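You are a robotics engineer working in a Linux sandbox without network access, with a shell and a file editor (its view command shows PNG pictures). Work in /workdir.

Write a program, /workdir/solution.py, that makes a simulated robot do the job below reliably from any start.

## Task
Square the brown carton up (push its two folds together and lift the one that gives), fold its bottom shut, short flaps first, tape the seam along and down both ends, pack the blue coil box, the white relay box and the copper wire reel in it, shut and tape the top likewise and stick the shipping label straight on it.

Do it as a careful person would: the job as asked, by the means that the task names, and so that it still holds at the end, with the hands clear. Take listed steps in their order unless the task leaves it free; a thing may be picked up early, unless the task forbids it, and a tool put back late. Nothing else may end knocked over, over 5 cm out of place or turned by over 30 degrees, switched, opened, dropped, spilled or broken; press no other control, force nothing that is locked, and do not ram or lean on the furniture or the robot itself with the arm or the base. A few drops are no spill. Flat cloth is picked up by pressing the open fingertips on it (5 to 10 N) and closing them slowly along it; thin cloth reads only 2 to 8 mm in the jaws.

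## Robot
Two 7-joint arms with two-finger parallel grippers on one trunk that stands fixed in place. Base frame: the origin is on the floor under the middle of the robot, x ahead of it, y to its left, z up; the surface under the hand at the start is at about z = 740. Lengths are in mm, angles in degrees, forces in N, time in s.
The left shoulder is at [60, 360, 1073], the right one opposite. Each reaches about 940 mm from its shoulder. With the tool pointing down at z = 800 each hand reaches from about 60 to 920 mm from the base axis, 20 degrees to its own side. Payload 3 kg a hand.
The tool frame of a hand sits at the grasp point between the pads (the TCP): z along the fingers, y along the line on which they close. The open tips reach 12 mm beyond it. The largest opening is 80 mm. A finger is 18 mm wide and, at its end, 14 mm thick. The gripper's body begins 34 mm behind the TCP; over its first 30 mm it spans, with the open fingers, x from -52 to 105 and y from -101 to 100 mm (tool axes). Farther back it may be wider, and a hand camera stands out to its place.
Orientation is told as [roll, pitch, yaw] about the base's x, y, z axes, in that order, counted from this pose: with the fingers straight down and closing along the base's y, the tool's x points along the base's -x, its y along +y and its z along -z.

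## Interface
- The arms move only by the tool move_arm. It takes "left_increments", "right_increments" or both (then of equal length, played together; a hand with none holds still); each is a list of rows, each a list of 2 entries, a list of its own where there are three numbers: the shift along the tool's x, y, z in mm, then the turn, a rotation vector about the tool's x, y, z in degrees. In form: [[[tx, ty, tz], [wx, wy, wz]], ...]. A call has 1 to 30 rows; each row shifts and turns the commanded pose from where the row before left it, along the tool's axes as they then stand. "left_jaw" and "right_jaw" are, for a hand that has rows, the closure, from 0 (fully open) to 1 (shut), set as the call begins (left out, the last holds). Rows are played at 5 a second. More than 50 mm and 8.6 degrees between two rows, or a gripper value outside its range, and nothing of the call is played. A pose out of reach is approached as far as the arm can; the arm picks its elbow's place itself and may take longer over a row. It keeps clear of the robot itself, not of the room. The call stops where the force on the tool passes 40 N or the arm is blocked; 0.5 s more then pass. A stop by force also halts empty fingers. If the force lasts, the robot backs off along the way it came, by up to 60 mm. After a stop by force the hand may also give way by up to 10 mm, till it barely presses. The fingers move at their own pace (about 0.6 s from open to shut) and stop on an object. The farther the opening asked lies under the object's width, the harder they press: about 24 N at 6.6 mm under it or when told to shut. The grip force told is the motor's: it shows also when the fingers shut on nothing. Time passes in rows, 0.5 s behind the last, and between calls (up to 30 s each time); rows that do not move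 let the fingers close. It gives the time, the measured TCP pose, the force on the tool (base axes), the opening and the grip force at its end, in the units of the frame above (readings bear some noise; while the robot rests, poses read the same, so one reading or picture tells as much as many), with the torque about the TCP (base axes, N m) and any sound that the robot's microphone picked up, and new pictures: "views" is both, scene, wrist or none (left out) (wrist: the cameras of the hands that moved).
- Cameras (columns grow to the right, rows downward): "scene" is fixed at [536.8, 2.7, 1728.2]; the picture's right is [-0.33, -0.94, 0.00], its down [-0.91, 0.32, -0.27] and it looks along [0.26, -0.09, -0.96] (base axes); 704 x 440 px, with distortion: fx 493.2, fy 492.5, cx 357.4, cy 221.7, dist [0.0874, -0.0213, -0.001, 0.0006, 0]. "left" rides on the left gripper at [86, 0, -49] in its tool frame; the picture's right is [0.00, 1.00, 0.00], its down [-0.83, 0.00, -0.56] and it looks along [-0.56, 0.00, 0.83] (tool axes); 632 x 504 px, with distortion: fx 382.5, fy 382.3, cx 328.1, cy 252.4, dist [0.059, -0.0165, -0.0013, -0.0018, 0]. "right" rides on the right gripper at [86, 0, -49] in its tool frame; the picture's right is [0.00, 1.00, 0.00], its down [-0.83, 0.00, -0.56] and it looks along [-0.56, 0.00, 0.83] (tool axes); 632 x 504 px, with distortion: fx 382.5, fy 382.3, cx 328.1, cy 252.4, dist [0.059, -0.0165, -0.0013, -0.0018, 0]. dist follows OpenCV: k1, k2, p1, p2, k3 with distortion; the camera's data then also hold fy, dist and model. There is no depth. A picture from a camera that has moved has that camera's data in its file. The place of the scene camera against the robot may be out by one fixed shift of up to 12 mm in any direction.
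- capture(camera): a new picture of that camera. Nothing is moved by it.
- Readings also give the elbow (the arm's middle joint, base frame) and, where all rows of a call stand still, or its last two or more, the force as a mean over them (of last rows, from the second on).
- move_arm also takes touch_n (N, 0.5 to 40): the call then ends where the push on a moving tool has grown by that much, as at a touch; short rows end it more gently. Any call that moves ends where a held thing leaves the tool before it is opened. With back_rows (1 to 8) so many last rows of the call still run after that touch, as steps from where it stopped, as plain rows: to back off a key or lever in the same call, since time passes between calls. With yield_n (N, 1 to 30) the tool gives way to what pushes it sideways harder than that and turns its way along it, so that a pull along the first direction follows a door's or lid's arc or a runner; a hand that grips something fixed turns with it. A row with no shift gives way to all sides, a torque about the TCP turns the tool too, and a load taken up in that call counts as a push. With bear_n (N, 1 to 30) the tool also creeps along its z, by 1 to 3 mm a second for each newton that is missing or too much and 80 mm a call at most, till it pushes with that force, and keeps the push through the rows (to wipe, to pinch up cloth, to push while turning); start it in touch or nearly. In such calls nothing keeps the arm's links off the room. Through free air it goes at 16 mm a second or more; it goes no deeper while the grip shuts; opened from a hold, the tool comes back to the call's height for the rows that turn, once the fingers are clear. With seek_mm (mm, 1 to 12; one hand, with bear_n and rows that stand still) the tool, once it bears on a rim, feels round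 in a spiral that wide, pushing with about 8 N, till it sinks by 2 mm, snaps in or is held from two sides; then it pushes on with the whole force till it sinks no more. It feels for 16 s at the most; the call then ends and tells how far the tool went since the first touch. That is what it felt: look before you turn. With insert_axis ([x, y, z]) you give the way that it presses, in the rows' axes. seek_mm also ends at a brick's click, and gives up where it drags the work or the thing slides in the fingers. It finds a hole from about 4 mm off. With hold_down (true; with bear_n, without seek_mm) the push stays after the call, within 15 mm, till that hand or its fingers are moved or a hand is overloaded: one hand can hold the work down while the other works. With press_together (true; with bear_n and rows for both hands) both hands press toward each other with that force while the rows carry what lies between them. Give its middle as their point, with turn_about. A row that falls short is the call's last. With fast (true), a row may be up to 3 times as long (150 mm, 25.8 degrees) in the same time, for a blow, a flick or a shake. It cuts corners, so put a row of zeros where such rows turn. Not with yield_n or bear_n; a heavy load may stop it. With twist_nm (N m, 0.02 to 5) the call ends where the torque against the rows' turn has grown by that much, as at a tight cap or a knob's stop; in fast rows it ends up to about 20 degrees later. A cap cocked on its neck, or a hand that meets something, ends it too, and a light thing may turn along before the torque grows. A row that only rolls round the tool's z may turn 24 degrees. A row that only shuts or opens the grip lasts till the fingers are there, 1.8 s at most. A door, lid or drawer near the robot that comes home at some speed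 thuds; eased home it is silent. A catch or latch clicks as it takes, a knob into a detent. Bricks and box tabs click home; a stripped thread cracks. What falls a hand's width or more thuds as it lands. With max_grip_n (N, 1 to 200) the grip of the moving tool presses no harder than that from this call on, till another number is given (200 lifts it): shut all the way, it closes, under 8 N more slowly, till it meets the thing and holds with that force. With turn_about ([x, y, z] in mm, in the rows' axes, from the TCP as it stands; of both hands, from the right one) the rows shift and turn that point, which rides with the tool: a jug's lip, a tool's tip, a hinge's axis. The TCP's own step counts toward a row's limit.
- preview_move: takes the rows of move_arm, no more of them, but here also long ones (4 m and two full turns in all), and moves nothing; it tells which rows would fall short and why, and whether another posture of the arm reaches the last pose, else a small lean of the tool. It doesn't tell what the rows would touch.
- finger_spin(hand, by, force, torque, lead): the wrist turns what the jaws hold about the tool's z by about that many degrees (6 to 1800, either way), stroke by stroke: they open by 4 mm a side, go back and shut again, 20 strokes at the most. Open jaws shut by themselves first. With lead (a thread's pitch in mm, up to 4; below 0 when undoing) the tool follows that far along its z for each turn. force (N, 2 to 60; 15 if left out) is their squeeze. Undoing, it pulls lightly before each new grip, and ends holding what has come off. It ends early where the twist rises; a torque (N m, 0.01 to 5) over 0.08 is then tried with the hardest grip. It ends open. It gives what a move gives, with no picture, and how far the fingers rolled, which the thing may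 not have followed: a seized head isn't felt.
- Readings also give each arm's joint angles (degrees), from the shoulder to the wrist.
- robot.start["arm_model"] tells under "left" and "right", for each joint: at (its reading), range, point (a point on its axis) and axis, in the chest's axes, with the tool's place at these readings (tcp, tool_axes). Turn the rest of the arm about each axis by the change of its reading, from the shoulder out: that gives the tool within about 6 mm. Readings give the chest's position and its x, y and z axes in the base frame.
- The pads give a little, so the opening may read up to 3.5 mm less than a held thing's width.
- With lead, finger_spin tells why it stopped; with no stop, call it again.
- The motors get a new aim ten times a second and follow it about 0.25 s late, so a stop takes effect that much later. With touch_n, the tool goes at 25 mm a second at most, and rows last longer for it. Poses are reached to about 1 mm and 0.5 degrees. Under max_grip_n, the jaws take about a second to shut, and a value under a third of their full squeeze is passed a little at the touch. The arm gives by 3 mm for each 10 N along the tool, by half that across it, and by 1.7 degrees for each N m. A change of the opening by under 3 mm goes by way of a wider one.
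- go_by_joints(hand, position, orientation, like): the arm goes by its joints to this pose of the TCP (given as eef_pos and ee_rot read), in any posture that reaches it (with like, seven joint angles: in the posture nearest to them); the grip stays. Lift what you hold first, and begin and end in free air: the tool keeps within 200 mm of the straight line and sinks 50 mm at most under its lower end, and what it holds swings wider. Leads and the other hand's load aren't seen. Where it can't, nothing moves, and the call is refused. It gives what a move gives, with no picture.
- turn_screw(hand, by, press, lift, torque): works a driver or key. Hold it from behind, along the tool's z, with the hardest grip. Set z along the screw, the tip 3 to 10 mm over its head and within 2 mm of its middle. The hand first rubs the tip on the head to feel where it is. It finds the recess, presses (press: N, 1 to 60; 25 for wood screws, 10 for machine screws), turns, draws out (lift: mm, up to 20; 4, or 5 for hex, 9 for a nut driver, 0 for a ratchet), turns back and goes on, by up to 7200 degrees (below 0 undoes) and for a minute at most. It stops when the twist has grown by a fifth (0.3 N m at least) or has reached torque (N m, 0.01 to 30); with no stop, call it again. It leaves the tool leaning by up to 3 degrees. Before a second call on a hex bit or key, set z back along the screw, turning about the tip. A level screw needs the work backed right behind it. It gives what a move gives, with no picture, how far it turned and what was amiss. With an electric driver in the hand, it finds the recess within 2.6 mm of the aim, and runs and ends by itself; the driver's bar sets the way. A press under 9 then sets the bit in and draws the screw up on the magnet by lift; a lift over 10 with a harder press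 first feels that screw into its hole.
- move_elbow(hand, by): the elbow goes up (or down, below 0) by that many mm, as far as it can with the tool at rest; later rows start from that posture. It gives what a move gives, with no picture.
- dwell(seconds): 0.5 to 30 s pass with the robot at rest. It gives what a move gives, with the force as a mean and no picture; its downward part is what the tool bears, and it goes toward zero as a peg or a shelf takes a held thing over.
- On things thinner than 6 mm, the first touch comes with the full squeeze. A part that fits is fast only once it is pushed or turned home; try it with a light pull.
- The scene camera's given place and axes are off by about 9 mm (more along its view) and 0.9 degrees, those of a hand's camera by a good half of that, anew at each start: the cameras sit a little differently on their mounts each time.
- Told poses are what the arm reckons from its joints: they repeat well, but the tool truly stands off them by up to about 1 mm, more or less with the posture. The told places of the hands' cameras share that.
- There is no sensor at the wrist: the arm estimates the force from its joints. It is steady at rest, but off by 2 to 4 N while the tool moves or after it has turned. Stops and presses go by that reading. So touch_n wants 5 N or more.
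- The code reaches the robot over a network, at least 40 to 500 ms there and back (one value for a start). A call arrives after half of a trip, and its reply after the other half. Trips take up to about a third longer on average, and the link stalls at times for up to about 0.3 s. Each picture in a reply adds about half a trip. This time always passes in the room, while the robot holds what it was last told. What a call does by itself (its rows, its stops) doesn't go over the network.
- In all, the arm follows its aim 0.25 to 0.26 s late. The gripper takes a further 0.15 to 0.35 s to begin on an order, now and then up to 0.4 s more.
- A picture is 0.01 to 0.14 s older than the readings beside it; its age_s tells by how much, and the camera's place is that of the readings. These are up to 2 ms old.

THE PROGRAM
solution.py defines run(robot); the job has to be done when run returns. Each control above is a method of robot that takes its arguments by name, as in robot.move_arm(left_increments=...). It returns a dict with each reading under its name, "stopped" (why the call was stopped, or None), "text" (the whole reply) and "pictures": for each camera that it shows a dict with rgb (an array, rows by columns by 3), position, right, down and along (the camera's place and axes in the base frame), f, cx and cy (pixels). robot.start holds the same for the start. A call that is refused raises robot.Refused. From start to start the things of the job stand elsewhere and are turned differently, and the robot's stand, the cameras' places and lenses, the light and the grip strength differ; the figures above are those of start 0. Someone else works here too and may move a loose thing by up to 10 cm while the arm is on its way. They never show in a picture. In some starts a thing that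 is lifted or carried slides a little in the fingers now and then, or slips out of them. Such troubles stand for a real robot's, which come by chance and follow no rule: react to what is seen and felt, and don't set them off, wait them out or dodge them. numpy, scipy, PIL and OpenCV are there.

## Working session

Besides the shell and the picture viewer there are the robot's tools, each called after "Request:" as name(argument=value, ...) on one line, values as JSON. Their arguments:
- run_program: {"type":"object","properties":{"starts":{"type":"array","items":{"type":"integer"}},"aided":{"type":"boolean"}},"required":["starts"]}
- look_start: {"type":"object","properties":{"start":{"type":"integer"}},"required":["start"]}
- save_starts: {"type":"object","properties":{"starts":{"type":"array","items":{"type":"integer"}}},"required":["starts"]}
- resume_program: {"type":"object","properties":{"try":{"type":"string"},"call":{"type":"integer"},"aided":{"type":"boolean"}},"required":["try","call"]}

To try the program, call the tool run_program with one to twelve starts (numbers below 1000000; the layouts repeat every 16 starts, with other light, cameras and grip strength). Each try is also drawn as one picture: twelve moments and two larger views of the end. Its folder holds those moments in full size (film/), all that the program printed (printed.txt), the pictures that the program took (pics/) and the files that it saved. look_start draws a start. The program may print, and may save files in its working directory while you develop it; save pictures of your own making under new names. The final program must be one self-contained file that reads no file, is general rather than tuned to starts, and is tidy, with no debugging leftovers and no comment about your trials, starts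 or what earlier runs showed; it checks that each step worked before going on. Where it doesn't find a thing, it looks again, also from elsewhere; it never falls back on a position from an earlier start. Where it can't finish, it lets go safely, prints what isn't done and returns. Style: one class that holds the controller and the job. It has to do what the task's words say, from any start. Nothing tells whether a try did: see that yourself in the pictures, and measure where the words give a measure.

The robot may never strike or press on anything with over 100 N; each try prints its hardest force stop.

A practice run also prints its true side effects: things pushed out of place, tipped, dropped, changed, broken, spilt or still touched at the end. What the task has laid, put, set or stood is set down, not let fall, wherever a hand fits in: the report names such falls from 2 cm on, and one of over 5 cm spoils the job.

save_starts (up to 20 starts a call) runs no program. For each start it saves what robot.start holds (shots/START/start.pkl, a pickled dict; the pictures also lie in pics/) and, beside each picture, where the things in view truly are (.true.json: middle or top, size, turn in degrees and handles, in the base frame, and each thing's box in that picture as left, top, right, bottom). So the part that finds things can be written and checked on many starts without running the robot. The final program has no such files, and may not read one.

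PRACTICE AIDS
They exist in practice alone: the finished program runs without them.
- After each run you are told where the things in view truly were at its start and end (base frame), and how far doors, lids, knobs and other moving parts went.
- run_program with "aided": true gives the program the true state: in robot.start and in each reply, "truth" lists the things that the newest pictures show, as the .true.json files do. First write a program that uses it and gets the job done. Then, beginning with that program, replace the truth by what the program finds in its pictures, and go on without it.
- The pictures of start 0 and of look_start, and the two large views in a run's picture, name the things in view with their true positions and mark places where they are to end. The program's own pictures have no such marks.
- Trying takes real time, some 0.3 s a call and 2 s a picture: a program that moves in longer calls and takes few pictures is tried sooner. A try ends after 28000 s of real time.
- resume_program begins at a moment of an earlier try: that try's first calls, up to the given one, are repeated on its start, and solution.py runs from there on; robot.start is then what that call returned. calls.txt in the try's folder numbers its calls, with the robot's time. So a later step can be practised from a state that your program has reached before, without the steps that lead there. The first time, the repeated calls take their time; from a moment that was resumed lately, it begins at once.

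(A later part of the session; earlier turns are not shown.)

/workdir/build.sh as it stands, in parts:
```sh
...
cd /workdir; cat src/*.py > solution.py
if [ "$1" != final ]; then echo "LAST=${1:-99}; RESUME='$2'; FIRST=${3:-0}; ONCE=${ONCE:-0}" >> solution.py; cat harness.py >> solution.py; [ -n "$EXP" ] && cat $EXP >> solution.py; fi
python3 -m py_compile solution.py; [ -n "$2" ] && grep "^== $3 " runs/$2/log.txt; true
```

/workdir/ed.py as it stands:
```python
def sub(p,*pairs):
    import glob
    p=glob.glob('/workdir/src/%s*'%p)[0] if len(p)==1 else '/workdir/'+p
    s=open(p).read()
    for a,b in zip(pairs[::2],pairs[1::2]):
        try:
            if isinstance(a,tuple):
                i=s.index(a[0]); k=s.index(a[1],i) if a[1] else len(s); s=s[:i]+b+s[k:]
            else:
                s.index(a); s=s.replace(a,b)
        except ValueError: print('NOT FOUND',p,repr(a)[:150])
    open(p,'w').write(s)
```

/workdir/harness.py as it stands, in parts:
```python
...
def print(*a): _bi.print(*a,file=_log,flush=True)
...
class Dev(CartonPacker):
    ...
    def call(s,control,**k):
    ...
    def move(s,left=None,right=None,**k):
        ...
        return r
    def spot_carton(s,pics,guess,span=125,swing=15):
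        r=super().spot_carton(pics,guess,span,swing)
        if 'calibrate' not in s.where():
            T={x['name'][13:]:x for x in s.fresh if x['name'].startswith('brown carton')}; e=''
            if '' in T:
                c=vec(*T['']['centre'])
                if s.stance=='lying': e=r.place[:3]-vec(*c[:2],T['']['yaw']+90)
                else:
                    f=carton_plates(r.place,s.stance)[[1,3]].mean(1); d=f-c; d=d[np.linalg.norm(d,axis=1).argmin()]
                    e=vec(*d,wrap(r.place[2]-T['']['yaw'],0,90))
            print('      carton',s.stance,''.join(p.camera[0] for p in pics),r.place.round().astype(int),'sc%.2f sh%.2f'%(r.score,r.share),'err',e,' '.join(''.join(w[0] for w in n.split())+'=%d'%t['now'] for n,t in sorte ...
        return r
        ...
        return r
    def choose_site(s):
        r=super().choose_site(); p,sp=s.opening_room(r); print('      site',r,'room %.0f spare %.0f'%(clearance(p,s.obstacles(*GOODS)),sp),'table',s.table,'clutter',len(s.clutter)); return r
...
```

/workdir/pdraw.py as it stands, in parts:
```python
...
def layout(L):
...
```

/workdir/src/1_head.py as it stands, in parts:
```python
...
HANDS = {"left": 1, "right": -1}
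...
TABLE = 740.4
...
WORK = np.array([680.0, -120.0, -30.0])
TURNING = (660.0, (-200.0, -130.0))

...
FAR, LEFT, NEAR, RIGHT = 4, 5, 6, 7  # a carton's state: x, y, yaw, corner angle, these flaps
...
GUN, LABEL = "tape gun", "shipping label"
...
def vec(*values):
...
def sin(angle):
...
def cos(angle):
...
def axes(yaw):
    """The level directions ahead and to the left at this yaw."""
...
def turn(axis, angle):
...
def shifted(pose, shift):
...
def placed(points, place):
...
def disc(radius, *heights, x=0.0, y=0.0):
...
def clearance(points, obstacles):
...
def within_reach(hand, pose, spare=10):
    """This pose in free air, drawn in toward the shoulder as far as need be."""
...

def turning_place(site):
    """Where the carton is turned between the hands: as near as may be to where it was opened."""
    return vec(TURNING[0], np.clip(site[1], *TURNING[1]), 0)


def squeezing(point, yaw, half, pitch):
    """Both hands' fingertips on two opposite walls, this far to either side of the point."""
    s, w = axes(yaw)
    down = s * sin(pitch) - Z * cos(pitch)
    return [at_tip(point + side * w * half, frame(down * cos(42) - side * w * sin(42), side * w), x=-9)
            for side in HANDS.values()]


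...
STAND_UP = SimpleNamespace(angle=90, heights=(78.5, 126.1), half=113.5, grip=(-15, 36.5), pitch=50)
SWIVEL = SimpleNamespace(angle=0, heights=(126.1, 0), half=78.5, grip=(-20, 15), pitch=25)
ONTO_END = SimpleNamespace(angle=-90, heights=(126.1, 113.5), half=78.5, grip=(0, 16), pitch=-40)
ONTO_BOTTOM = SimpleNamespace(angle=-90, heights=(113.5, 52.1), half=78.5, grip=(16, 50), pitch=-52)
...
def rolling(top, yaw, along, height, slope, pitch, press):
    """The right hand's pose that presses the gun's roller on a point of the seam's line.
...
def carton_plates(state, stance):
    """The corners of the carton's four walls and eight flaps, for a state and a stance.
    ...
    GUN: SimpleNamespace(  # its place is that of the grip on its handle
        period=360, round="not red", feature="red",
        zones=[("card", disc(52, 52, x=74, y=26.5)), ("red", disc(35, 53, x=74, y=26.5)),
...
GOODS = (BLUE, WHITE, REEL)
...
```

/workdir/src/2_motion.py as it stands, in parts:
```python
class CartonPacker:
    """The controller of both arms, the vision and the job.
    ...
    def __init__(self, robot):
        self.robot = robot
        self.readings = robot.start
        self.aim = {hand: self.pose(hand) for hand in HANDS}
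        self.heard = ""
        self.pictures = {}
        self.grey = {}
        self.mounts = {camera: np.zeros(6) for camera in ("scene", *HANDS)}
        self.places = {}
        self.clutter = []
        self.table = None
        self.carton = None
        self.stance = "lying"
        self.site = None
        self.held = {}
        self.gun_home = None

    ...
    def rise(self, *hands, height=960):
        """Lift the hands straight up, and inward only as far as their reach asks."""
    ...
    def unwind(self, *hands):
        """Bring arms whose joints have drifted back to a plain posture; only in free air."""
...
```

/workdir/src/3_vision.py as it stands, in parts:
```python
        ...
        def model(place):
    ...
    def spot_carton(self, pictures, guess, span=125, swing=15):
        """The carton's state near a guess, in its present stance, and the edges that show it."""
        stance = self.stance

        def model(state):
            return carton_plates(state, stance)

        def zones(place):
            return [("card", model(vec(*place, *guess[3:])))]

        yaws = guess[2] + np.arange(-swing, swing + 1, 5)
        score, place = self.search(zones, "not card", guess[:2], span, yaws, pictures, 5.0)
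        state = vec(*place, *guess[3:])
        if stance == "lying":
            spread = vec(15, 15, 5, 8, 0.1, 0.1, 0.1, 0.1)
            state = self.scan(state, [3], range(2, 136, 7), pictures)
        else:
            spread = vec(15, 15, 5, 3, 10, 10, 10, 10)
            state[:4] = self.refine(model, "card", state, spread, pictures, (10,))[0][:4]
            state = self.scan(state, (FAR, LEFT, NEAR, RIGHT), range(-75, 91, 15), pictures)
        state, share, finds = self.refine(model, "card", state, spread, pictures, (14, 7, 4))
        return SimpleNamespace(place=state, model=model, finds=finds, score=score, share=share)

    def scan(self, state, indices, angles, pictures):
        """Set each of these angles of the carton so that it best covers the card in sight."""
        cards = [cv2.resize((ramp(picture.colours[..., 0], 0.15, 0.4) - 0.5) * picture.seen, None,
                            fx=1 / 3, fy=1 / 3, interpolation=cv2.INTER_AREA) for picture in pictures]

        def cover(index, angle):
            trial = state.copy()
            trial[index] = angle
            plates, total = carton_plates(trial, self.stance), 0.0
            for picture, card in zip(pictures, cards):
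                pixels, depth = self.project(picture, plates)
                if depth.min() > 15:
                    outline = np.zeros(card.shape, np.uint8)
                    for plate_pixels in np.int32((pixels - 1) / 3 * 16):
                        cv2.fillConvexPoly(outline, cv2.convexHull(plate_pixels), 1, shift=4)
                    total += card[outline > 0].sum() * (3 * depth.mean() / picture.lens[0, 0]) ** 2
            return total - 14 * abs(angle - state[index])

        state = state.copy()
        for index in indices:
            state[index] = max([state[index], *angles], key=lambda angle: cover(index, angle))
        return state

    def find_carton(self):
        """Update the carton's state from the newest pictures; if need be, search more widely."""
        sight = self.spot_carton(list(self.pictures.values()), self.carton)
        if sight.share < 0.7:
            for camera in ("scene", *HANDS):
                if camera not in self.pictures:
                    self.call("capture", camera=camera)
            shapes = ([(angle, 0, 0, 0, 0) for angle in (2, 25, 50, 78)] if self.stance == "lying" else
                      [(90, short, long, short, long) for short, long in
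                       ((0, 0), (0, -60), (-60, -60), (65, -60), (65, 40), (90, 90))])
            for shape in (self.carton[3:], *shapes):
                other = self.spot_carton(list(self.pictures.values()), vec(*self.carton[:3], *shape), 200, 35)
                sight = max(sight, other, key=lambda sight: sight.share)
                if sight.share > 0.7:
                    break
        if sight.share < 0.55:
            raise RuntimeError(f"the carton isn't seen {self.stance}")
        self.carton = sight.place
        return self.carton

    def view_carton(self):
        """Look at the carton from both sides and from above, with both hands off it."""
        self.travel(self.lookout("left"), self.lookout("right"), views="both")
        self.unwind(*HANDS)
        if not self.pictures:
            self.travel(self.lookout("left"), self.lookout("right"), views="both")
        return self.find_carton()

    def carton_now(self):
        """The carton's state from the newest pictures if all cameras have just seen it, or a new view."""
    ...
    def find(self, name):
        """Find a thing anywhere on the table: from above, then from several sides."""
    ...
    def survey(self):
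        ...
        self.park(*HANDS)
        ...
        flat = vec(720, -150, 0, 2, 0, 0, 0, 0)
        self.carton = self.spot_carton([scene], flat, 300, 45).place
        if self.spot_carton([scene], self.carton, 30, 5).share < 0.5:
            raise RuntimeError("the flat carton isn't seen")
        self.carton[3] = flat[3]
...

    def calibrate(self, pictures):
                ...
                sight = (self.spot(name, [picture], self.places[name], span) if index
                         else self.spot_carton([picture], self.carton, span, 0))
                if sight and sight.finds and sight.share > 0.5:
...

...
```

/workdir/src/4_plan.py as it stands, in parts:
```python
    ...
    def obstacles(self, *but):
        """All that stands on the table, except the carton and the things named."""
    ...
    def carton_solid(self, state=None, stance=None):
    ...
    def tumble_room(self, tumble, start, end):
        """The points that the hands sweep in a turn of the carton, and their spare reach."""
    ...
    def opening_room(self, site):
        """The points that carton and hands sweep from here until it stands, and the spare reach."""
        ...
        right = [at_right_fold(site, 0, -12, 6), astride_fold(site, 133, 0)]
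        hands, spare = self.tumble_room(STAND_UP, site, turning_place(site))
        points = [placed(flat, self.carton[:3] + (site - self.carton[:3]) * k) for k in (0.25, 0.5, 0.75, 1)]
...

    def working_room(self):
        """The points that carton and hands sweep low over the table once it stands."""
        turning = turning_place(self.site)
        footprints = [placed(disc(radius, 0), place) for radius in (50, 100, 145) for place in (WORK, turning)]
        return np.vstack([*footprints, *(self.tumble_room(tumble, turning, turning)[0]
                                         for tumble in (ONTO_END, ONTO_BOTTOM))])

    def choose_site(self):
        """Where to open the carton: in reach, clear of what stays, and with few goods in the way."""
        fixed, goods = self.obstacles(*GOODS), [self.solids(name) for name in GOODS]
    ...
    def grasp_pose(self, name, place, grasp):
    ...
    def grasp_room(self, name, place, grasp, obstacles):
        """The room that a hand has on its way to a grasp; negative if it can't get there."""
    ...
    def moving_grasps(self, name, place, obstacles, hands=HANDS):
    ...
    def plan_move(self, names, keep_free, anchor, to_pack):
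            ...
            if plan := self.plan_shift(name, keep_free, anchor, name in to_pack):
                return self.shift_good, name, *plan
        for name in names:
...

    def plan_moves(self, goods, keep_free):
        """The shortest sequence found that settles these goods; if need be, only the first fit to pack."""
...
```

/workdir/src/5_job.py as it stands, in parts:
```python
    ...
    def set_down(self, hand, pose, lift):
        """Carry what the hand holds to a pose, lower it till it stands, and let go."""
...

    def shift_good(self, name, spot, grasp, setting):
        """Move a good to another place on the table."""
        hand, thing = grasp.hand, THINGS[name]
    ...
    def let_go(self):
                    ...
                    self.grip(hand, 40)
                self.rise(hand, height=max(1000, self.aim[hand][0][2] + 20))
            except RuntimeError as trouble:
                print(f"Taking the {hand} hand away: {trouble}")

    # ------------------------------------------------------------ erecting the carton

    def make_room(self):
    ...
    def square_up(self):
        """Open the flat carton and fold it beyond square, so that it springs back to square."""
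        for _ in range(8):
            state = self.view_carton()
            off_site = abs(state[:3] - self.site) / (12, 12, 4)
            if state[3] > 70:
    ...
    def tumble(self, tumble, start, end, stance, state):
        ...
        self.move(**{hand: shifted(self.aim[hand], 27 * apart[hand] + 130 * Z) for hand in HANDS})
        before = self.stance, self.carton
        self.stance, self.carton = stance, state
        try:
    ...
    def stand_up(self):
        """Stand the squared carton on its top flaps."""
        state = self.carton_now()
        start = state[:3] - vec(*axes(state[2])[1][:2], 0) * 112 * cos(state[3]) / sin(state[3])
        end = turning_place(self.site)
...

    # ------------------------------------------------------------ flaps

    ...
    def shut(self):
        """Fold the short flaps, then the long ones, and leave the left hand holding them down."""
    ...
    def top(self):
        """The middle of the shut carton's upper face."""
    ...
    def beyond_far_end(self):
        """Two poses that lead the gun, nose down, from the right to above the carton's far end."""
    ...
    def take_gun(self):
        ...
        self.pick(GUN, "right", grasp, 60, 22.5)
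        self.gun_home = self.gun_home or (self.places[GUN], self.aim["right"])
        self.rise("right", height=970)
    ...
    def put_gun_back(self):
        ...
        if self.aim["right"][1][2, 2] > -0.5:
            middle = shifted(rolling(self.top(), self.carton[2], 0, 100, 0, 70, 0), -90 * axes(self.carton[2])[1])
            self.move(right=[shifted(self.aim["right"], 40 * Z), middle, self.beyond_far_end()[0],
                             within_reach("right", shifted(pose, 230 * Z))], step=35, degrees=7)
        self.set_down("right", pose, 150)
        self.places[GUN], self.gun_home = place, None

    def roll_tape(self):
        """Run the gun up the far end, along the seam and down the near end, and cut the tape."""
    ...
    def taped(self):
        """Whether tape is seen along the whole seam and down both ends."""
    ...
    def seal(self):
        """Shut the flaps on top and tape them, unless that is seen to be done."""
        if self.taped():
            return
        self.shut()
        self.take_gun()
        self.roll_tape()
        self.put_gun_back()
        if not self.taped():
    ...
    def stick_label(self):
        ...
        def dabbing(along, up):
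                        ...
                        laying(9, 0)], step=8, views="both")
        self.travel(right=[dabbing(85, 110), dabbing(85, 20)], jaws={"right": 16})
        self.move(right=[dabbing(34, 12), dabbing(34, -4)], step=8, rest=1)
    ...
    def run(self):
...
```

```bash
cd /workdir && for s in 0 1 2 5 7 11 14 15; do echo "start $s"; awk '/^== /{st=$2} /^ *[0-9]+ +[0-9.]+ /{w=$3} /carton (upright|bottom up)/{ if(st>=4){ split(w,a,">"); print st, a[length(a)-1]">"a[length(a)], $0}}' runs/059_start$s/log.txt | sed -E 's/ +carton (upright|bottom up) [slr]+ //; s/ sc.*//' | awk '{printf "%s | ", $0} END{print ""}' | sed -E 's/ +/ /g; s/view_carton/v/g' | cut -c1-1500; done 2>&1 | head -40
```

```text
start 0
4 tumble>v[ 659 -141 -90 90 1 2 1 -1] | 4 tumble>v[ 659 -141 -90 90 1 2 0 -1] | 4 tumble>v[ 659 -141 -90 90 1 2 0 -1] | 4 align>v[ 690 -128 -30 79 1 2 0 -1] | 4 align>v[ 690 -128 -30 79 1 2 0 -1] | 4 splay>v[ 689 -127 -30 82 1 -54 -1 -56] | 4 shut>fold_short_flaps[ 696 -133 -29 90 64 -54 67 -56] | 4 taped>v[728 -87 -29 89 65 -54 73 5] | 4 shut>v[729 -88 -29 89 65 -54 74 5] | 4 shut>v[729 -88 -29 89 65 -54 74 5] | 4 align>v[ 680 -123 -31 88 66 -54 70 4] | 4 align>v[ 680 -123 -31 88 66 -54 70 4] | 4 taped>v[ 661 -170 -30 85 65 -54 91 -8] | 4 taped>v[ 661 -170 -30 85 65 -54 91 -8] | 4 taped>v[ 661 -170 -30 85 65 -54 91 -8] | 4 align>v[ 679 -121 -30 84 65 -54 93 -8] | 4 align>v[ 679 -121 -30 84 65 -54 93 -8] | 4 splay>v[ 653 -181 -31 83 58 -53 92 -12] | 4 splay>v[ 645 -195 -31 83 58 -57 90 -61] | 4 shut>fold_short_flaps[ 646 -195 -28 87 71 -58 73 -61] | 4 seal>shut[ 649 -188 -28 88 86 -58 87 97] | 4 seal>shut[ 649 -188 -28 87 86 -58 86 105] | 4 seal>shut[ 653 -178 -22 83 19 0 50 72] | 4 seal>shut[ 649 -188 -28 88 30 -58 34 95] | 4 seal>shut[712 -52 -34 90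 0 15 -75 -75] | 4 seal>shut[708 -51 -28 100 65 0 27 -67] | 4 seal>shut[ 675 -106 -37 88 28 66 67 68] | 4 seal>shut[ 649 -188 -28 88 86 -58 87 107] | 4 seal>shut[ 650 -186 -28 87 86 87 82 112] | 4 taped>v[ 650 -184 -28 87 86 83 82 113] | 5 turn_over>v[ 650 -184 -28 87 86 83 82 114] | 5 tumble>v[ 660 -141 0 87 84 84 80 118] | 5 tumble>v[ 682 -141 -1 92 3 2 22 1] | 6 tumble>v[ 682 -141 -1 92 3 2 26 1] | 6 align>v[ 679 -119 -30 92 2
start 1
4 tumble>v[ 658 -186 -91 91 0 0 1 0] | 4 tumble>v[ 658 -186 -91 91 0 0 1 0] | 4 tumble>v[ 658 -186 -91 91 0 0 1 0] | 4 align>v[ 696 -132 -30 76 0 1 0 1] | 4 align>v[ 696 -132 -30 76 0 1 0 1] | 4 splay>v[ 691 -130 -31 80 0 -53 0 -55] | 4 shut>fold_short_flaps[ 702 -137 -30 89 66 -54 68 -55] | 4 seal>shut[ 703 -139 -30 88 90 -55 87 98] | 4 seal>shut[ 704 -140 -29 87 82 87 89 102] | 4 taped>v[ 706 -137 -29 87 78 80 84 92] | 5 turn_over>v[ 706 -137 -29 87 87 80 84 82] | 5 tumble>v[ 660 -185 0 87 85 84 82 80] | 5 tumble>v[ 679 -185 -1 93 2 1 19 2] | 6 tumble>v[ 679 -185 -1 93 2 1 24 2] | 6 align>v[ 681 -120 -30 92 2 2 2 1] | 6 align>v[ 680 -120 -30 93 2 2 1 1] | 6 splay>v[ 681 -121 -30 93 2 -55 1 -55] | 6 splay>v[ 681 -121 -30 93 2 -55 1 -55] | 6 splay>v[ 680 -120 -31 92 -56 -55 -56 -55] | 7 align>v[ 675 -127 -33 93 -57 -55 -56 -55] | 7 align>v[ 675 -127 -33 93 -57 -55 -56 -55] | 7 align>v[ 675 -127 -33 93 -57 -55 -56 -55] | 7 align>v[ 675 -127 -33 93 -57 -55 -57 -55] | 7 align>v[ 675 -127 -33 93 -57 -55 -57 -55] | 7 align>v[ 675 -127 -33 93 -57 -55 -57 -55] | 7 align>v[ 675 -127 -33 92 -56 -55 -56 -55] | 7 align>v[ 675 -127 -33 92 -56 -55 -56 -55] | 7 align>v[ 675 -127 -33 92 -56 -55 -56 -55] | 8 align>v[ 671 -133 -33 93 -56 -55 -56 -55] | 8 align>v[ 671 -133 -33 93 -56 -55 -56 -55] | 8 align>v[ 671 -133 -33 93 -56 -55 -56 -55] | 8 align>v[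 671 -134 -33 93 -57 -55 -56 -55] | 8 align>v[ 671 -134 -33 93 -57 -55 -56 -55] | 8 align>v[ 671 -134 -33 93 -57 -55 -56 -55] | 8 align>v[ 671
start 2
awk: fatal: cannot open file `runs/059_start2/log.txt' for reading: No such file or directory

start 5
4 tumble>v[ 661 -155 -90 89 1 1 1 0] | 4 tumble>v[ 661 -155 -90 89 1 1 1 -1] | 4 tumble>v[ 661 -155 -90 89 1 1 1 0] | 4 align>v[ 691 -131 -31 78 1 1 -1 0] | 4 align>v[ 691 -131 -31 78 1 1 -1 0] | 4 splay>v[ 689 -129 -31 81 0 -52 1 -56] | 4 shut>fold_short_flaps[ 698 -135 -30 89 66 -52 66 -56] | 4 seal>shut[ 692 -134 -29 89 98 -54 86 89] | 4 seal>shut[ 695 -133 -28 88 92 88 85 89] | 4 taped>v[ 694 -134 -29 89 95 48 84 46] | 4 taped>v[ 694 -134 -29 89 97 48 87 46] | 4 seal>shut[ 699 -124 -28 89 83 93 91 82] | 4 taped>v[ 700 -124 -28 90 84 93 93 89] | 5 turn_over>v[ 700 -123 -28 90 84 93 96 90] | 5 tumble>v[ 660 -156 0 90 84 84 100 82] | 5 tumble>v[ 680 -156 -1 91 2 3 20 2] | 6 tumble>v[ 680 -156 -1 91 2 3 21 2] | 6 align>v[ 680 -119 -30 91 2 2 2 2] | 6 align>v[ 680 -119 -30 91 2 2 2 2] | 6 splay>v[ 679 -120 -30 91 2 -53 1 -55] | 6 splay>v[ 679 -120 -30 91 2 -53 1 -55] | 6 splay>v[ 681 -120 -31 91 -56 -53 -55 -55] | 7 align>v[ 678 -124 -32 91 -56 -53 -55 -56] | 7 align>v[ 678 -125 -32 91 -56 -53 -55 -56] | 7 align>v[ 678 -125 -32 91 -56 -53 -55 -56] | 8 align>v[ 676 -130 -32 91 -56 -53 -55 -55] | 8 align>v[ 676 -130 -32 91 -56 -53 -55 -55] | 8 align>v[ 676 -130 -32 91 -56 -53 -55 -55] | 9 taped>v[ 676 -129 -32 91 -56 -53 -55 -55] | 9 taped>v[ 676 -129 -32 91 -56 -53 -55 -55] | 9 taped>v[ 676 -129 -32 91 -56 -53 -55 -55] | 9 taped>v[ 676 -129 -32 91 -56 -53 -55 -55] | 9 taped>v[ 676 -129 -32 91 -56 -53 -55 -55] | 9 shut>fold_short_flaps[ 678 -131 -32 90 66 -54 69 -55] | 9 seal>sh
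start 7
4 tumble>v[ 658 -170 -90 90 1 1 0 0] | 4 tumble>v[ 658 -170 -90 90 1 1 0 0] | 4 tumble>v[ 658 -170 -90 90 1 1 0 0] | 4 align>v[ 694 -131 -31 76 2 1 0 0] | 4 align>v[ 694 -131 -31 76 2 1 0 0] | 4 splay>v[ 692 -130 -31 83 1 -52 0 -55] | 4 shut>fold_short_flaps[ 698 -133 -31 87 66 -53 66 -55] | 4 seal>shut[ 702 -135 -32 88 102 -54 88 96] | 4 seal>shut[ 701 -135 -30 87 94 88 88 102] | 4 taped>v[ 703 -134 -30 88 85 81 85 106] | 5 turn_over>v[ 703 -134 -30 88 85 81 84 108] | 5 tumble>v[ 660 -170 0 88 84 85 82 113] | 5 tumble>v[ 681 -171 -1 93 2 1 24 2] | 6 tumble>v[ 681 -171 -1 93 2 1 29 2] | 6 align>v[ 680 -120 -30 93 2 2 1 3] | 6 align>v[ 680 -120 -30 93 2 2 1 3] | 6 splay>v[ 680 -120 -30 93 2 -53 1 -55] | 6 splay>v[ 680 -120 -30 93 2 -53 1 -55] | 6 splay>v[ 678 -120 -31 93 -56 -53 -55 -54] | 7 align>v[ 675 -126 -33 93 -55 -53 -55 -54] | 7 align>v[ 675 -126 -33 93 -55 -53 -55 -54] | 7 align>v[ 675 -126 -33 93 -55 -53 -55 -54] | 7 align>v[ 675 -126 -33 93 -55 -53 -54 -54] | 7 align>v[ 675 -126 -33 93 -55 -53 -54 -54] | 7 align>v[ 675 -126 -33 93 -55 -53 -54 -54] | 7 align>v[ 675 -126 -33 93 -56 -53 -55 -54] | 7 align>v[ 675 -126 -33 93 -56 -53 -55 -54] | 7 align>v[ 675 -126 -33 93 -56 -53 -55 -54] | 7 align>v[ 675 -126 -33 93 -55 -53 -54 -54] | 7 align>v[ 675 -126 -33 93 -55 -53 -54 -54] | 7 align>v[ 675 -126 -33 93 -55 -53 -54 -54] | 8 align>v[ 671 -131 -32 93 -55 -53 -54 -54] | 8 align>v[ 671 -131 -32 93 -55 -53 -54 -54] | 8 align>v[ 671 -131 -32 93 -55 -53 -54 -54] | 9 taped>v[
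start 11
4 tumble>v[ 658 -131 -89 89 2 1 1 4] | 4 tumble>v[ 658 -131 -89 89 2 1 1 4] | 4 tumble>v[ 658 -131 -89 89 2 1 1 4] | 4 align>v[ 693 -129 -31 77 0 1 1 2] | 4 align>v[ 693 -129 -31 77 0 1 1 2] | 4 splay>v[ 690 -126 -30 81 1 -53 0 -55] | 4 shut>fold_short_flaps[ 696 -129 -30 87 65 -54 69 -56] | 4 seal>shut[ 698 -131 -30 87 89 -55 88 98] | 4 seal>shut[ 698 -131 -30 87 88 -55 87 118] | 4 seal>shut[ 701 -117 -7 97 -23 0 33 50] | 4 seal>shut[ 699 -131 -30 88 0 -55 19 99] | 4 seal>shut[ 699 -131 -30 88 -60 -55 12 110] | 4 seal>shut[ 698 -131 -30 87 65 -55 87 108] | 4 seal>shut[ 713 -132 -21 93 69 46 69 71] | 4 seal>shut[ 634 -215 -24 90 90 90 90 90] | 4 seal>shut[ 699 -129 -29 87 86 88 86 92] | 4 taped>v[ 698 -131 -30 88 83 84 84 89] | 4 taped>v[ 698 -131 -30 88 83 84 84 89] | 4 seal>shut[ 699 -129 -29 87 86 87 89 90] | 4 taped>v[ 700 -128 -29 88 84 83 84 82] | 5 turn_over>v[ 700 -128 -29 88 84 83 84 82] | 5 tumble>v[ 661 -128 0 88 85 84 84 78] | 5 tumble>v[ 681 -129 0 92 2 2 23 2] | 6 tumble>v[ 681 -129 0 92 2 2 29 2] | 6 align>v[ 679 -118 -30 93 2 2 1 1] | 6 align>v[ 679 -118 -30 93 2 2 1 1] | 6 splay>v[ 680 -117 -30 93 2 -52 0 -55] | 6 splay>v[ 680 -117 -30 93 2 -52 0 -55] | 6 splay>v[ 680 -118 -31 92 -56 -53 -56 -55] | 6 align>v[ 680 -118 -31 92 -56 -52 -56 -55] | 6 align>v[ 680 -118 -31 92 -56 -52 -56 -55] | 6 align>v[ 680 -118 -31 92 -56 -52 -56 -55] | 6 align>v[ 680 -118 -31 92 -56 -52 -56 -55] | 6 align>v[ 680 -118 -31 92 -56 -52 -56 -55] | 6 align>v[ 680 -118 -31 92 -56 -52 
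start 14
4 tumble>v[ 659 -154 -90 90 3 4 2 -3] | 4 tumble>v[ 659 -154 -90 90 3 4 2 -3] | 4 tumble>v[ 659 -154 -90 90 3 4 2 -3] | 4 align>v[ 696 -134 -30 73 1 0 0 0] | 4 align>v[ 696 -134 -30 73 1 0 0 0] | 4 splay>v[ 694 -132 -30 80 1 -54 -1 -54] | 4 shut>fold_short_flaps[ 703 -137 -30 87 65 -55 69 -54] | 4 seal>shut[ 708 -142 -31 88 100 -56 89 98] | 4 seal>shut[ 708 -141 -31 88 96 -55 89 109] | 4 seal>shut[ 707 -139 -31 87 86 88 91 110] | 4 taped>v[ 709 -137 -31 87 86 81 85 108] | 5 turn_over>v[ 709 -137 -31 87 86 81 84 106] | 5 tumble>v[ 659 -154 0 88 86 84 83 107] | 5 tumble>v[ 677 -155 0 93 2 2 22 2] | 6 tumble>v[ 677 -155 0 93 2 2 25 2] | 6 align>v[ 680 -120 -30 93 2 2 1 3] | 6 align>v[ 680 -120 -30 93 2 2 1 3] | 6 splay>v[ 681 -120 -30 93 3 -54 1 -55] | 6 splay>v[ 681 -120 -30 93 3 -54 1 -55] | 6 splay>v[ 680 -119 -31 92 -56 -54 -55 -55] | 7 align>v[ 678 -122 -33 92 -56 -54 -56 -55] | 7 align>v[ 678 -122 -33 92 -56 -54 -56 -55] | 7 align>v[ 678 -122 -33 92 -56 -54 -56 -55] | 8 align>v[ 676 -125 -33 92 -56 -54 -55 -54] | 8 align>v[ 676 -125 -33 92 -56 -54 -55 -54] | 8 align>v[ 676 -125 -33 92 -56 -54 -55 -54] | 9 taped>v[ 676 -125 -33 92 -56 -54 -56 -55] | 9 taped>v[ 676 -125 -33 92 -56 -54 -56 -55] | 9 taped>v[ 676 -125 -33 92 -56 -54 -56 -55] | 9 taped>v[ 676 -125 -33 92 -56 -54 -56 -55] | 9 taped>v[ 676 -125 -33 92 -56 -54 -56 -55] | 9 shut>fold_short_flaps[ 679 -126 -34 92 65 -56 67 -55] | 9 seal>shut[ 681 -127 -34 92 96 -54 84 91] | 9 seal>shut[ 680 -126 -34 93 89 93 86 85] |
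start 15
4 tumble>v[ 659 -186 -90 91 0 0 0 -1] | 4 tumble>v[ 659 -186 -90 91 0 0 0 -1] | 4 tumble>v[ 659 -186 -90 91 0 0 0 -1] | 4 align>v[ 692 -130 -30 77 1 0 0 0] | 4 align>v[ 692 -130 -30 77 1 0 0 0] | 4 splay>v[ 687 -126 -30 83 1 -54 0 -56] | 4 shut>fold_short_flaps[ 691 -129 -29 88 67 -54 69 -57] | 4 seal>shut[ 690 -130 -29 88 90 -55 86 95] | 4 seal>shut[ 691 -129 -28 87 87 86 87 100] | 4 taped>v[ 694 -128 -27 87 86 81 84 89] | 5 turn_over>v[ 694 -128 -27 87 85 81 85 86] | 5 tumble>v[ 660 -185 0 88 84 84 82 80] | 5 tumble>v[ 680 -185 -1 92 2 2 21 2] | 6 tumble>v[ 680 -185 -1 92 2 2 27 2] | 6 align>v[ 680 -119 -30 92 2 2 1 2] | 6 align>v[ 680 -119 -30 92 2 2 1 2] | 6 splay>v[ 680 -120 -30 92 2 -55 1 -55] | 6 splay>v[ 680 -120 -30 92 2 -55 1 -55] | 6 splay>v[ 680 -120 -31 92 -57 -55 -58 -55] | 7 align>v[ 677 -124 -32 92 -57 -55 -58 -55] | 7 align>v[ 677 -124 -32 92 -57 -55 -58 -55] | 7 align>v[ 677 -124 -32 92 -57 -55 -58 -55] | 8 align>v[ 675 -129 -32 92 -57 -55 -58 -55] | 8 align>v[ 675 -129 -32 92 -57 -55 -58 -55] | 8 align>v[ 675 -129 -32 92 -57 -55 -58 -55] | 9 taped>v[ 675 -129 -32 92 -56 -55 -58 -55] | 9 taped>v[ 675 -129 -32 92 -56 -55 -58 -55] | 9 taped>v[ 675 -129 -32 92 -56 -55 -58 -55] | 9 taped>v[ 675 -129 -32 92 -56 -55 -58 -55] | 9 taped>v[ 675 -129 -32 92 -56 -55 -58 -55] | 9 shut>fold_short_flaps[ 677 -130 -33 92 65 -56 69 -55] | 9 seal>shut[ 676 -130 -33 92 93 -56 81 91] | 9 seal>shut[ 677 -129 -33 92 81 90 86 83] | 9 taped>v[ 678 -130 -33 92 80 84 85 85] | 10 tak
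```

```bash
cd /workdir && cat > /tmp/e.py <<'E'
from ed import sub
sub('1','-120.0, -30.0]','-120.0, -28.0]')
E
./py /tmp/e.py; cat > /tmp/a.py <<'E'
from pdraw import *
from multiprocessing import Pool
def f(a):
    L,ty=a
    G=CartonPacker.run.__globals__
    G['TURNING']=(660.,ty)
    j=layout(L); j.site=j.choose_site(); p,sp=j.opening_room(j.site); w=j.working_room(); fixed=j.obstacles(*GOODS)
    k=np.vstack([p,w]); 
    try: m=len(j.plan_moves(GOODS,k[k[:,2]<TABLE+65]))
    except RuntimeError as e: m=None
    return L,ty,j.site,'room %.0f spare %.0f work %.0f'%(clearance(p,fixed),sp,clearance(w,fixed)),m
with Pool(2) as p:
    for r in p.map(f,[(L,ty) for L in range(16) for ty in((-200,-130),(-145,-130))]): print(*r)
E
time ./py /tmp/a.py
```

```text
0 (-200, -130) [ 620. -140.    0.] room 23 spare 33 work 63 3
0 (-145, -130) [ 620. -140.    0.] room 23 spare 33 work 63 3
1 (-200, -130) [ 640. -185.   16.] room 27 spare 20 work 94 3
1 (-145, -130) [ 640. -185.   16.] room 27 spare 31 work 64 3
2 (-200, -130) [ 660. -170.    8.] room 15 spare 24 work 22 1
2 (-145, -130) [ 620. -260.    8.] room 15 spare 31 work 22 1
3 (-200, -130) [ 680. -155.    8.] room 12 spare 29 work 30 2
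3 (-145, -130) [ 680. -155.    8.] room 12 spare 31 work 30 2
4 (-200, -130) [ 660. -155.    8.] room 14 spare 29 work 17 3
4 (-145, -130) [ 620. -260.    8.] room 14 spare 31 work 17 3
5 (-200, -130) [ 660. -155.    8.] room 19 spare 29 work 13 3
5 (-145, -130) [ 680. -245.    8.] room 21 spare 31 work 13 2
6 (-200, -130) [ 640. -215.   16.] room 7 spare 15 work -27 3
6 (-145, -130) [ 640. -215.   16.] room 7 spare 31 work -27 3
7 (-200, -130) [ 680. -155.    8.] room 24 spare 29 work 44 2
7 (-145, -130) [ 680. -155.    8.] room 24 spare 31 work 43 2
8 (-200, -130) [ 660. -185.    8.] room 31 spare 20 work 60 4
8 (-145, -130) [ 660. -185.    8.] room 31 spare 31 work 47 4
9 (-200, -130) [ 680. -110.    8.] room 26 spare 35 work 44 1
9 (-145, -130) [ 680. -110.    8.] room 26 spare 35 work 44 1
10 (-200, -130) [620.  -5.  16.] room 20 spare 35 work 34 1
10 (-145, -130) [620.  -5.  16.] room 20 spare 35 work 34 1
11 (-200, -130) [640. -20.   0.] room 22 spare 35 work 42 1
11 (-145, -130) [640. -20.   0.] room 22 spare 35 work 42 1
12 (-200, -130) [ 670. -110.    8.] room 19 spare 35 work 46 3
12 (-145, -130) [ 670. -110.    8.] room 19 spare 35 work 46 3
13 (-200, -130) [ 670. -170.   16.] room 13 spare 24 work 27 2
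13 (-145, -130) [ 670. -200.    8.] room 7 spare 31 work 21 2
14 (-200, -130) [ 670. -155.    8.] room 26 spare 29 work 44 1
14 (-145, -130) [ 670. -155.    8.] room 26 spare 31 work 45 1
15 (-200, -130) [ 680. -185.    8.] room 13 spare 20 work 36 2
15 (-145, -130) [ 680. -200.   16.] room 7 spare 31 work 29 2
real	1m14.560s
user	2m4.960s
sys	0m3.479s
```

```bash
cd /workdir && cat > /tmp/a.py <<'E'
from pdraw import *
for y in(-185,-150,-135,-120):
  for x in (635,645):
    t=vec(660,y,0); e=vec(x,y,0); o=[]
    j=layout(0)
    sp=[j.tumble_room(SWIVEL,vec(700,-135,-28),t)[1],j.tumble_room(ONTO_END,t,e)[1],j.tumble_room(ONTO_BOTTOM,e,t+20*X)[1],j.tumble_room(ONTO_BOTTOM,e+(4,-4,0),t+20*X)[1]]
    for L in range(16):
        j=layout(L); f=j.obstacles(*GOODS)
        o.append(min(clearance(j.tumble_room(*a)[0],f) for a in((ONTO_END,t,e),(ONTO_BOTTOM,e,t+20*X))))
    print(x,y,np.round(sp),np.round(o).astype(int))
print([round(layout(L).table[0][0]) for L in range(16)])
E
time ./py /tmp/a.py; grep -h "site" runs/059_start*/log.txt | cut -c1-150
```

```text
635 -185 [83. 42. 27. 22.] [53 93 32 44 35 35  8 58 61 40 18  6 26 34 63 37]
645 -185 [83. 42. 17. 12.] [53 93 32 44 35 35  8 58 61 40 18  6 26 34 63 37]
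635 -150 [83. 54. 38. 33.] [72 72 33 35 32 32  8 45 51 59 25 29 58 25 53 31]
645 -150 [83. 54. 29. 24.] [72 72 33 35 32 32  8 45 53 59 25 29 58 25 50 31]
635 -135 [83. 59. 43. 38.] [58 58 32 35 32 35  8 44 45 45 33 39 53 21 53 27]
645 -135 [83. 59. 33. 28.] [58 58 32 35 32 35  8 44 44 45 33 39 53 21 51 27]
635 -120 [83. 64. 47. 42.] [45 45 32 33 32 38  8 36 38 45 34 44 53 17 52 27]
645 -120 [83. 64. 37. 32.] [45 45 32 33 32 38  8 36 38 44 34 44 52 16 52 27]
[550, 550, 550, 550, 550, 550, 550, 550, 550, 550, 550, 550, 600, 600, 600, 550]
      site [ 618. -140.    0.] room 23 spare 33 table (array([ 548., -860.]), array([1020.,  500.])) clutter 8
      site [ 642. -185.   16.] room 29 spare 20 table (array([ 552., -860.]), array([1020.,  444.])) clutter 7
      site [622.  -5.  16.] room 20 spare 35 table (array([ 552., -860.]), array([1020.,  500.])) clutter 4
      site [678. -65.   8.] room 21 spare 35 table (array([ 548., -860.]), array([1020.,  500.])) clutter 4
      site [ 670. -110.    8.] room 19 spare 35 table (array([ 600., -860.]), array([1020.,  448.])) clutter 4
      site [ 670. -155.    8.] room 20 spare 29 table (array([ 600., -860.]), array([1020.,  496.])) clutter 6
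      site [ 682. -185.    8.] room 13 spare 20 table (array([ 552., -860.]), array([1020.,  448.])) clutter 8
      site [ 682. -155.    8.] room 9 spare 29 table (array([ 552., -860.]), array([1020.,  396.])) clutter 6
      site [ 678. -155.   16.] room 13 spare 29 table (array([ 548., -860.]), array([1020.,  348.])) clutter 6
      site [ 662. -155.    8.] room 20 spare 29 table (array([ 552., -860.]), array([1020.,  348.])) clutter 6
      site [ 678. -140.    8.] room 24 spare 33 table (array([ 548., -860.]), array([1020.,  448.])) clutter 8
      site [ 678. -140.    8.] room 24 spare 33 table (array([ 548., -860.]), array([1020.,  448.])) clutter 8
      site [ 638. -170.   16.] room 19 spare 24 table (array([ 548., -860.]), array([1020.,  448.])) clutter 8
      site [ 658. -185.    8.] room 20 spare 20 table (array([ 548., -860.]), array([1020.,  448.])) clutter 8
real	0m2.288s
user	0m1.906s
sys	0m0.317s
```

```bash
cd /workdir && cat > /tmp/e.py <<'E'
from ed import sub
sub('1','TURNING = (660.0, (-200.0, -130.0))','TURNING = np.array([660.0, -135.0, 0.0])',
('def turning_place(site):','def squeezing'),'''def standing_place(site):
    """Where the carton is stood up: in reach of both hands, and near to where it was opened."""
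    return vec(TURNING[0], np.clip(site[1], -200, TURNING[1]), 0)


''',
'''        period=360, round="not red", feature="red",''','''        size=(40, 22.5, 38), period=360, round="not red", feature="red",''',
'''        self.stance = "lying"
''','''        self.stance = "lying"
        self.before_turn = None
''')
sub('4','self.tumble_room(STAND_UP, site, turning_place(site))','self.tumble_room(STAND_UP, site, standing_place(site))',
('        turning = turning_place(self.site)\n','    def choose_site'),'''        footprints = [placed(disc(radius, 0), place) for radius in (50, 100, 145)
                      for place in (WORK, TURNING, standing_place(self.site))]
        return np.vstack([*footprints, *(self.tumble_room(tumble, TURNING, TURNING)[0]
                                         for tumble in (ONTO_END, ONTO_BOTTOM))])

''')
sub('3',('    def spot_carton(','        def model(state):'),'''    def spot_carton(self, pictures, stance, guess, span=125, swing=15):
        """The carton's state in this stance, near a guess, and the edges that show it."""
''',
'self.scan(state, [3],','self.scan(stance, state, [3],','self.scan(state, (FAR','self.scan(stance, state, (FAR',
'def scan(self, state,','def scan(self, stance, state,','carton_plates(trial, self.stance)','carton_plates(trial, stance)',
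'SimpleNamespace(place=state, model=model, finds=finds, score=score, share=share)','SimpleNamespace(stance=stance, place=state, model=model, finds=finds, score=score, share=share)',
('    def find_carton(self):','    def view_carton'),'''    def find_carton(self):
        """Update the carton's stance and state from the newest pictures; if need be, search more widely."""
        sight = self.spot_carton(list(self.pictures.values()), self.stance, self.carton)
        if sight.share < 0.7:
            for camera in ("scene", *HANDS):
                if camera not in self.pictures:
                    self.call("capture", camera=camera)
            shapes = ([(angle, 0, 0, 0, 0) for angle in (2, 25, 50, 78)] if self.stance == "lying" else
                      [(90, short, long, short, long) for short, long in
                       ((0, 0), (0, -60), (-60, -60), (65, -60), (65, 40), (90, 90))])
            guesses = [(self.stance, vec(*self.carton[:3], *shape)) for shape in (self.carton[3:], *shapes)]
            for stance, guess in filter(None, [self.before_turn, *guesses]):
                other = self.spot_carton(list(self.pictures.values()), stance, guess, 200, 35)
                sight = max(sight, other, key=lambda sight: sight.share)
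                if sight.share > 0.7:
                    break
        if sight.share < 0.55:
            raise RuntimeError(f"the carton isn't seen {self.stance}")
        self.stance, self.carton, self.before_turn = sight.stance, sight.place, None
        return self.carton

''',
'self.spot_carton([scene], flat,','self.spot_carton([scene], "lying", flat,','self.spot_carton([scene], self.carton,','self.spot_carton([scene], "lying", self.carton,',
'self.spot_carton([picture], self.carton,','self.spot_carton([picture], "lying", self.carton,')
sub('harness.py','''def spot_carton(s,pics,guess,span=125,swing=15):
        r=super().spot_carton(pics,guess,span,swing)''','''def spot_carton(s,pics,stance,guess,span=125,swing=15):
        r=super().spot_carton(pics,stance,guess,span,swing)''',"if s.stance=='lying'","if stance=='lying'","carton_plates(r.place,s.stance)","carton_plates(r.place,stance)","print('      carton',s.stance,","print('      carton',stance,")
sub('5',('        before = self.stance, self.carton\n','    # ------------------------------------------------------------ flaps'),'''        self.before_turn = self.stance, self.carton
        self.stance, self.carton = stance, state
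        self.view_carton()
        if self.stance != stance:
            raise RuntimeError("the carton hasn't turned")

    def stand_up(self):
        """Stand the squared carton on its top flaps."""
        self.square_up()
        if self.stance == "lying":
            state, end = self.carton, standing_place(self.site)
            start = state[:3] - vec(*axes(state[2])[1][:2], 0) * 112 * cos(state[3]) / sin(state[3])
            self.tumble(STAND_UP, start, end, "bottom up", vec(*end[:2], -90, 88, 0, 0, 0, 0))

    def turn_over(self):
        """Turn the carton end over end, in two quarter turns, onto its taped bottom."""
        turns = {"bottom up": (ONTO_END, TURNING, TURNING - 15 * X, "on end"),
                 "on end": (ONTO_BOTTOM, TURNING - 15 * X, TURNING + 20 * X, "upright")}
        self.carton_now()
        while self.stance in turns:
            tumble, start, end, stance = turns[self.stance]
            if (abs(self.carton[:3] - start) > (15, 15, 6)).any():
                self.tumble(SWIVEL, self.carton[:3], start, self.stance, vec(*start, *self.carton[3:]))
            self.tumble(tumble, self.carton[:3], end, stance, vec(*end, 90, 0, 0, 0, 0))

''',
'''            state = self.view_carton()
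            off_site''','''            state = self.carton_now()
            off_site''',
'def shift_good(','def shift(','"""Move a good to another place on the table."""','"""Move a loose thing to another place on the table."""',
('''                self.rise(hand, height=max(1000, self.aim[hand][0][2] + 20))
''','''    # ------------------------------------------------------------ erecting'''),'''                self.rise(hand, height=max(1000, self.aim[hand][0][2] + 20))
            except RuntimeError as trouble:
                print(f"Taking the {hand} hand away: {trouble}")
        self.unwind(*(hand for hand in HANDS if hand not in self.held and self.aim[hand][0][2] > 990))

''',
('''            middle = shifted(rolling(self.top(), self.carton[2], 0, 100''','''        self.set_down("right", pose, 150)'''),'''            (position, rotation), (s, w) = self.aim["right"], axes(self.carton[2])
            middle = shifted(rolling(self.top(), self.carton[2], 0, 100, 0, 70, 0), -90 * w)
            self.move(right=[(position + 40 * Z - 10 * s, turn(Z, 6) @ rotation), middle, self.beyond_far_end()[0],
                             within_reach("right", shifted(pose, 230 * Z))], step=35, degrees=7)
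''',
'''    def roll_tape(self):''','''    def fetch_gun(self):
        """Lay the gun back in its place after it has slipped out of the jaws."""
        home, _ = self.gun_home
        self.find(GUN)
        obstacles = self.obstacles(GUN) + [self.carton_solid()]
        for grasp in self.moving_grasps(GUN, self.places[GUN], obstacles, ["right"]):
            if self.grasp_room(GUN, home, grasp, obstacles) > 4:
                self.gun_home = home, self.grasp_pose(GUN, home, grasp)
                self.shift(GUN, home, grasp, grasp)
                self.gun_home = None
                return
        raise RuntimeError("the gun can't be gripped where it lies")

    def roll_tape(self):''',
'''        if self.taped():
            return
        self.shut()
''','''        if self.taped():
            return
        if self.gun_home:
            self.fetch_gun()
        self.shut()
''',
'self.gun_home = self.gun_home or (self.places[GUN], self.aim["right"])','self.gun_home = self.places[GUN], self.aim["right"]',
'dabbing(85, 110), dabbing(85, 20)]','dabbing(85, 110), within_reach("right", dabbing(85, 20))]',
)
sub('4','self.shift_good','self.shift')
E
./py /tmp/e.py; grep -n "turning_place\|shift_good" src/* *.py
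```

```text
NOT FOUND /workdir/src/1_head.py '        self.stance = "lying"\n'
ptest.py:7:    j.nudge_good=nu; j.shift_good=sh
rtest.py:14:    j.nudge_good=j.shift_good=mv
solution.py:265:def turning_place(site):
solution.py:998:        hands, spare = self.tumble_room(STAND_UP, site, turning_place(site))
solution.py:1006:        turning = turning_place(self.site)
solution.py:1147:                return self.shift_good, name, *plan
solution.py:1153:                return self.shift_good, name, *plan
solution.py:1221:    def shift_good(self, name, spot, grasp, setting):
solution.py:1400:        end = turning_place(self.site)
solution.py:1405:        state, turning = self.carton_now(), turning_place(self.site)
```

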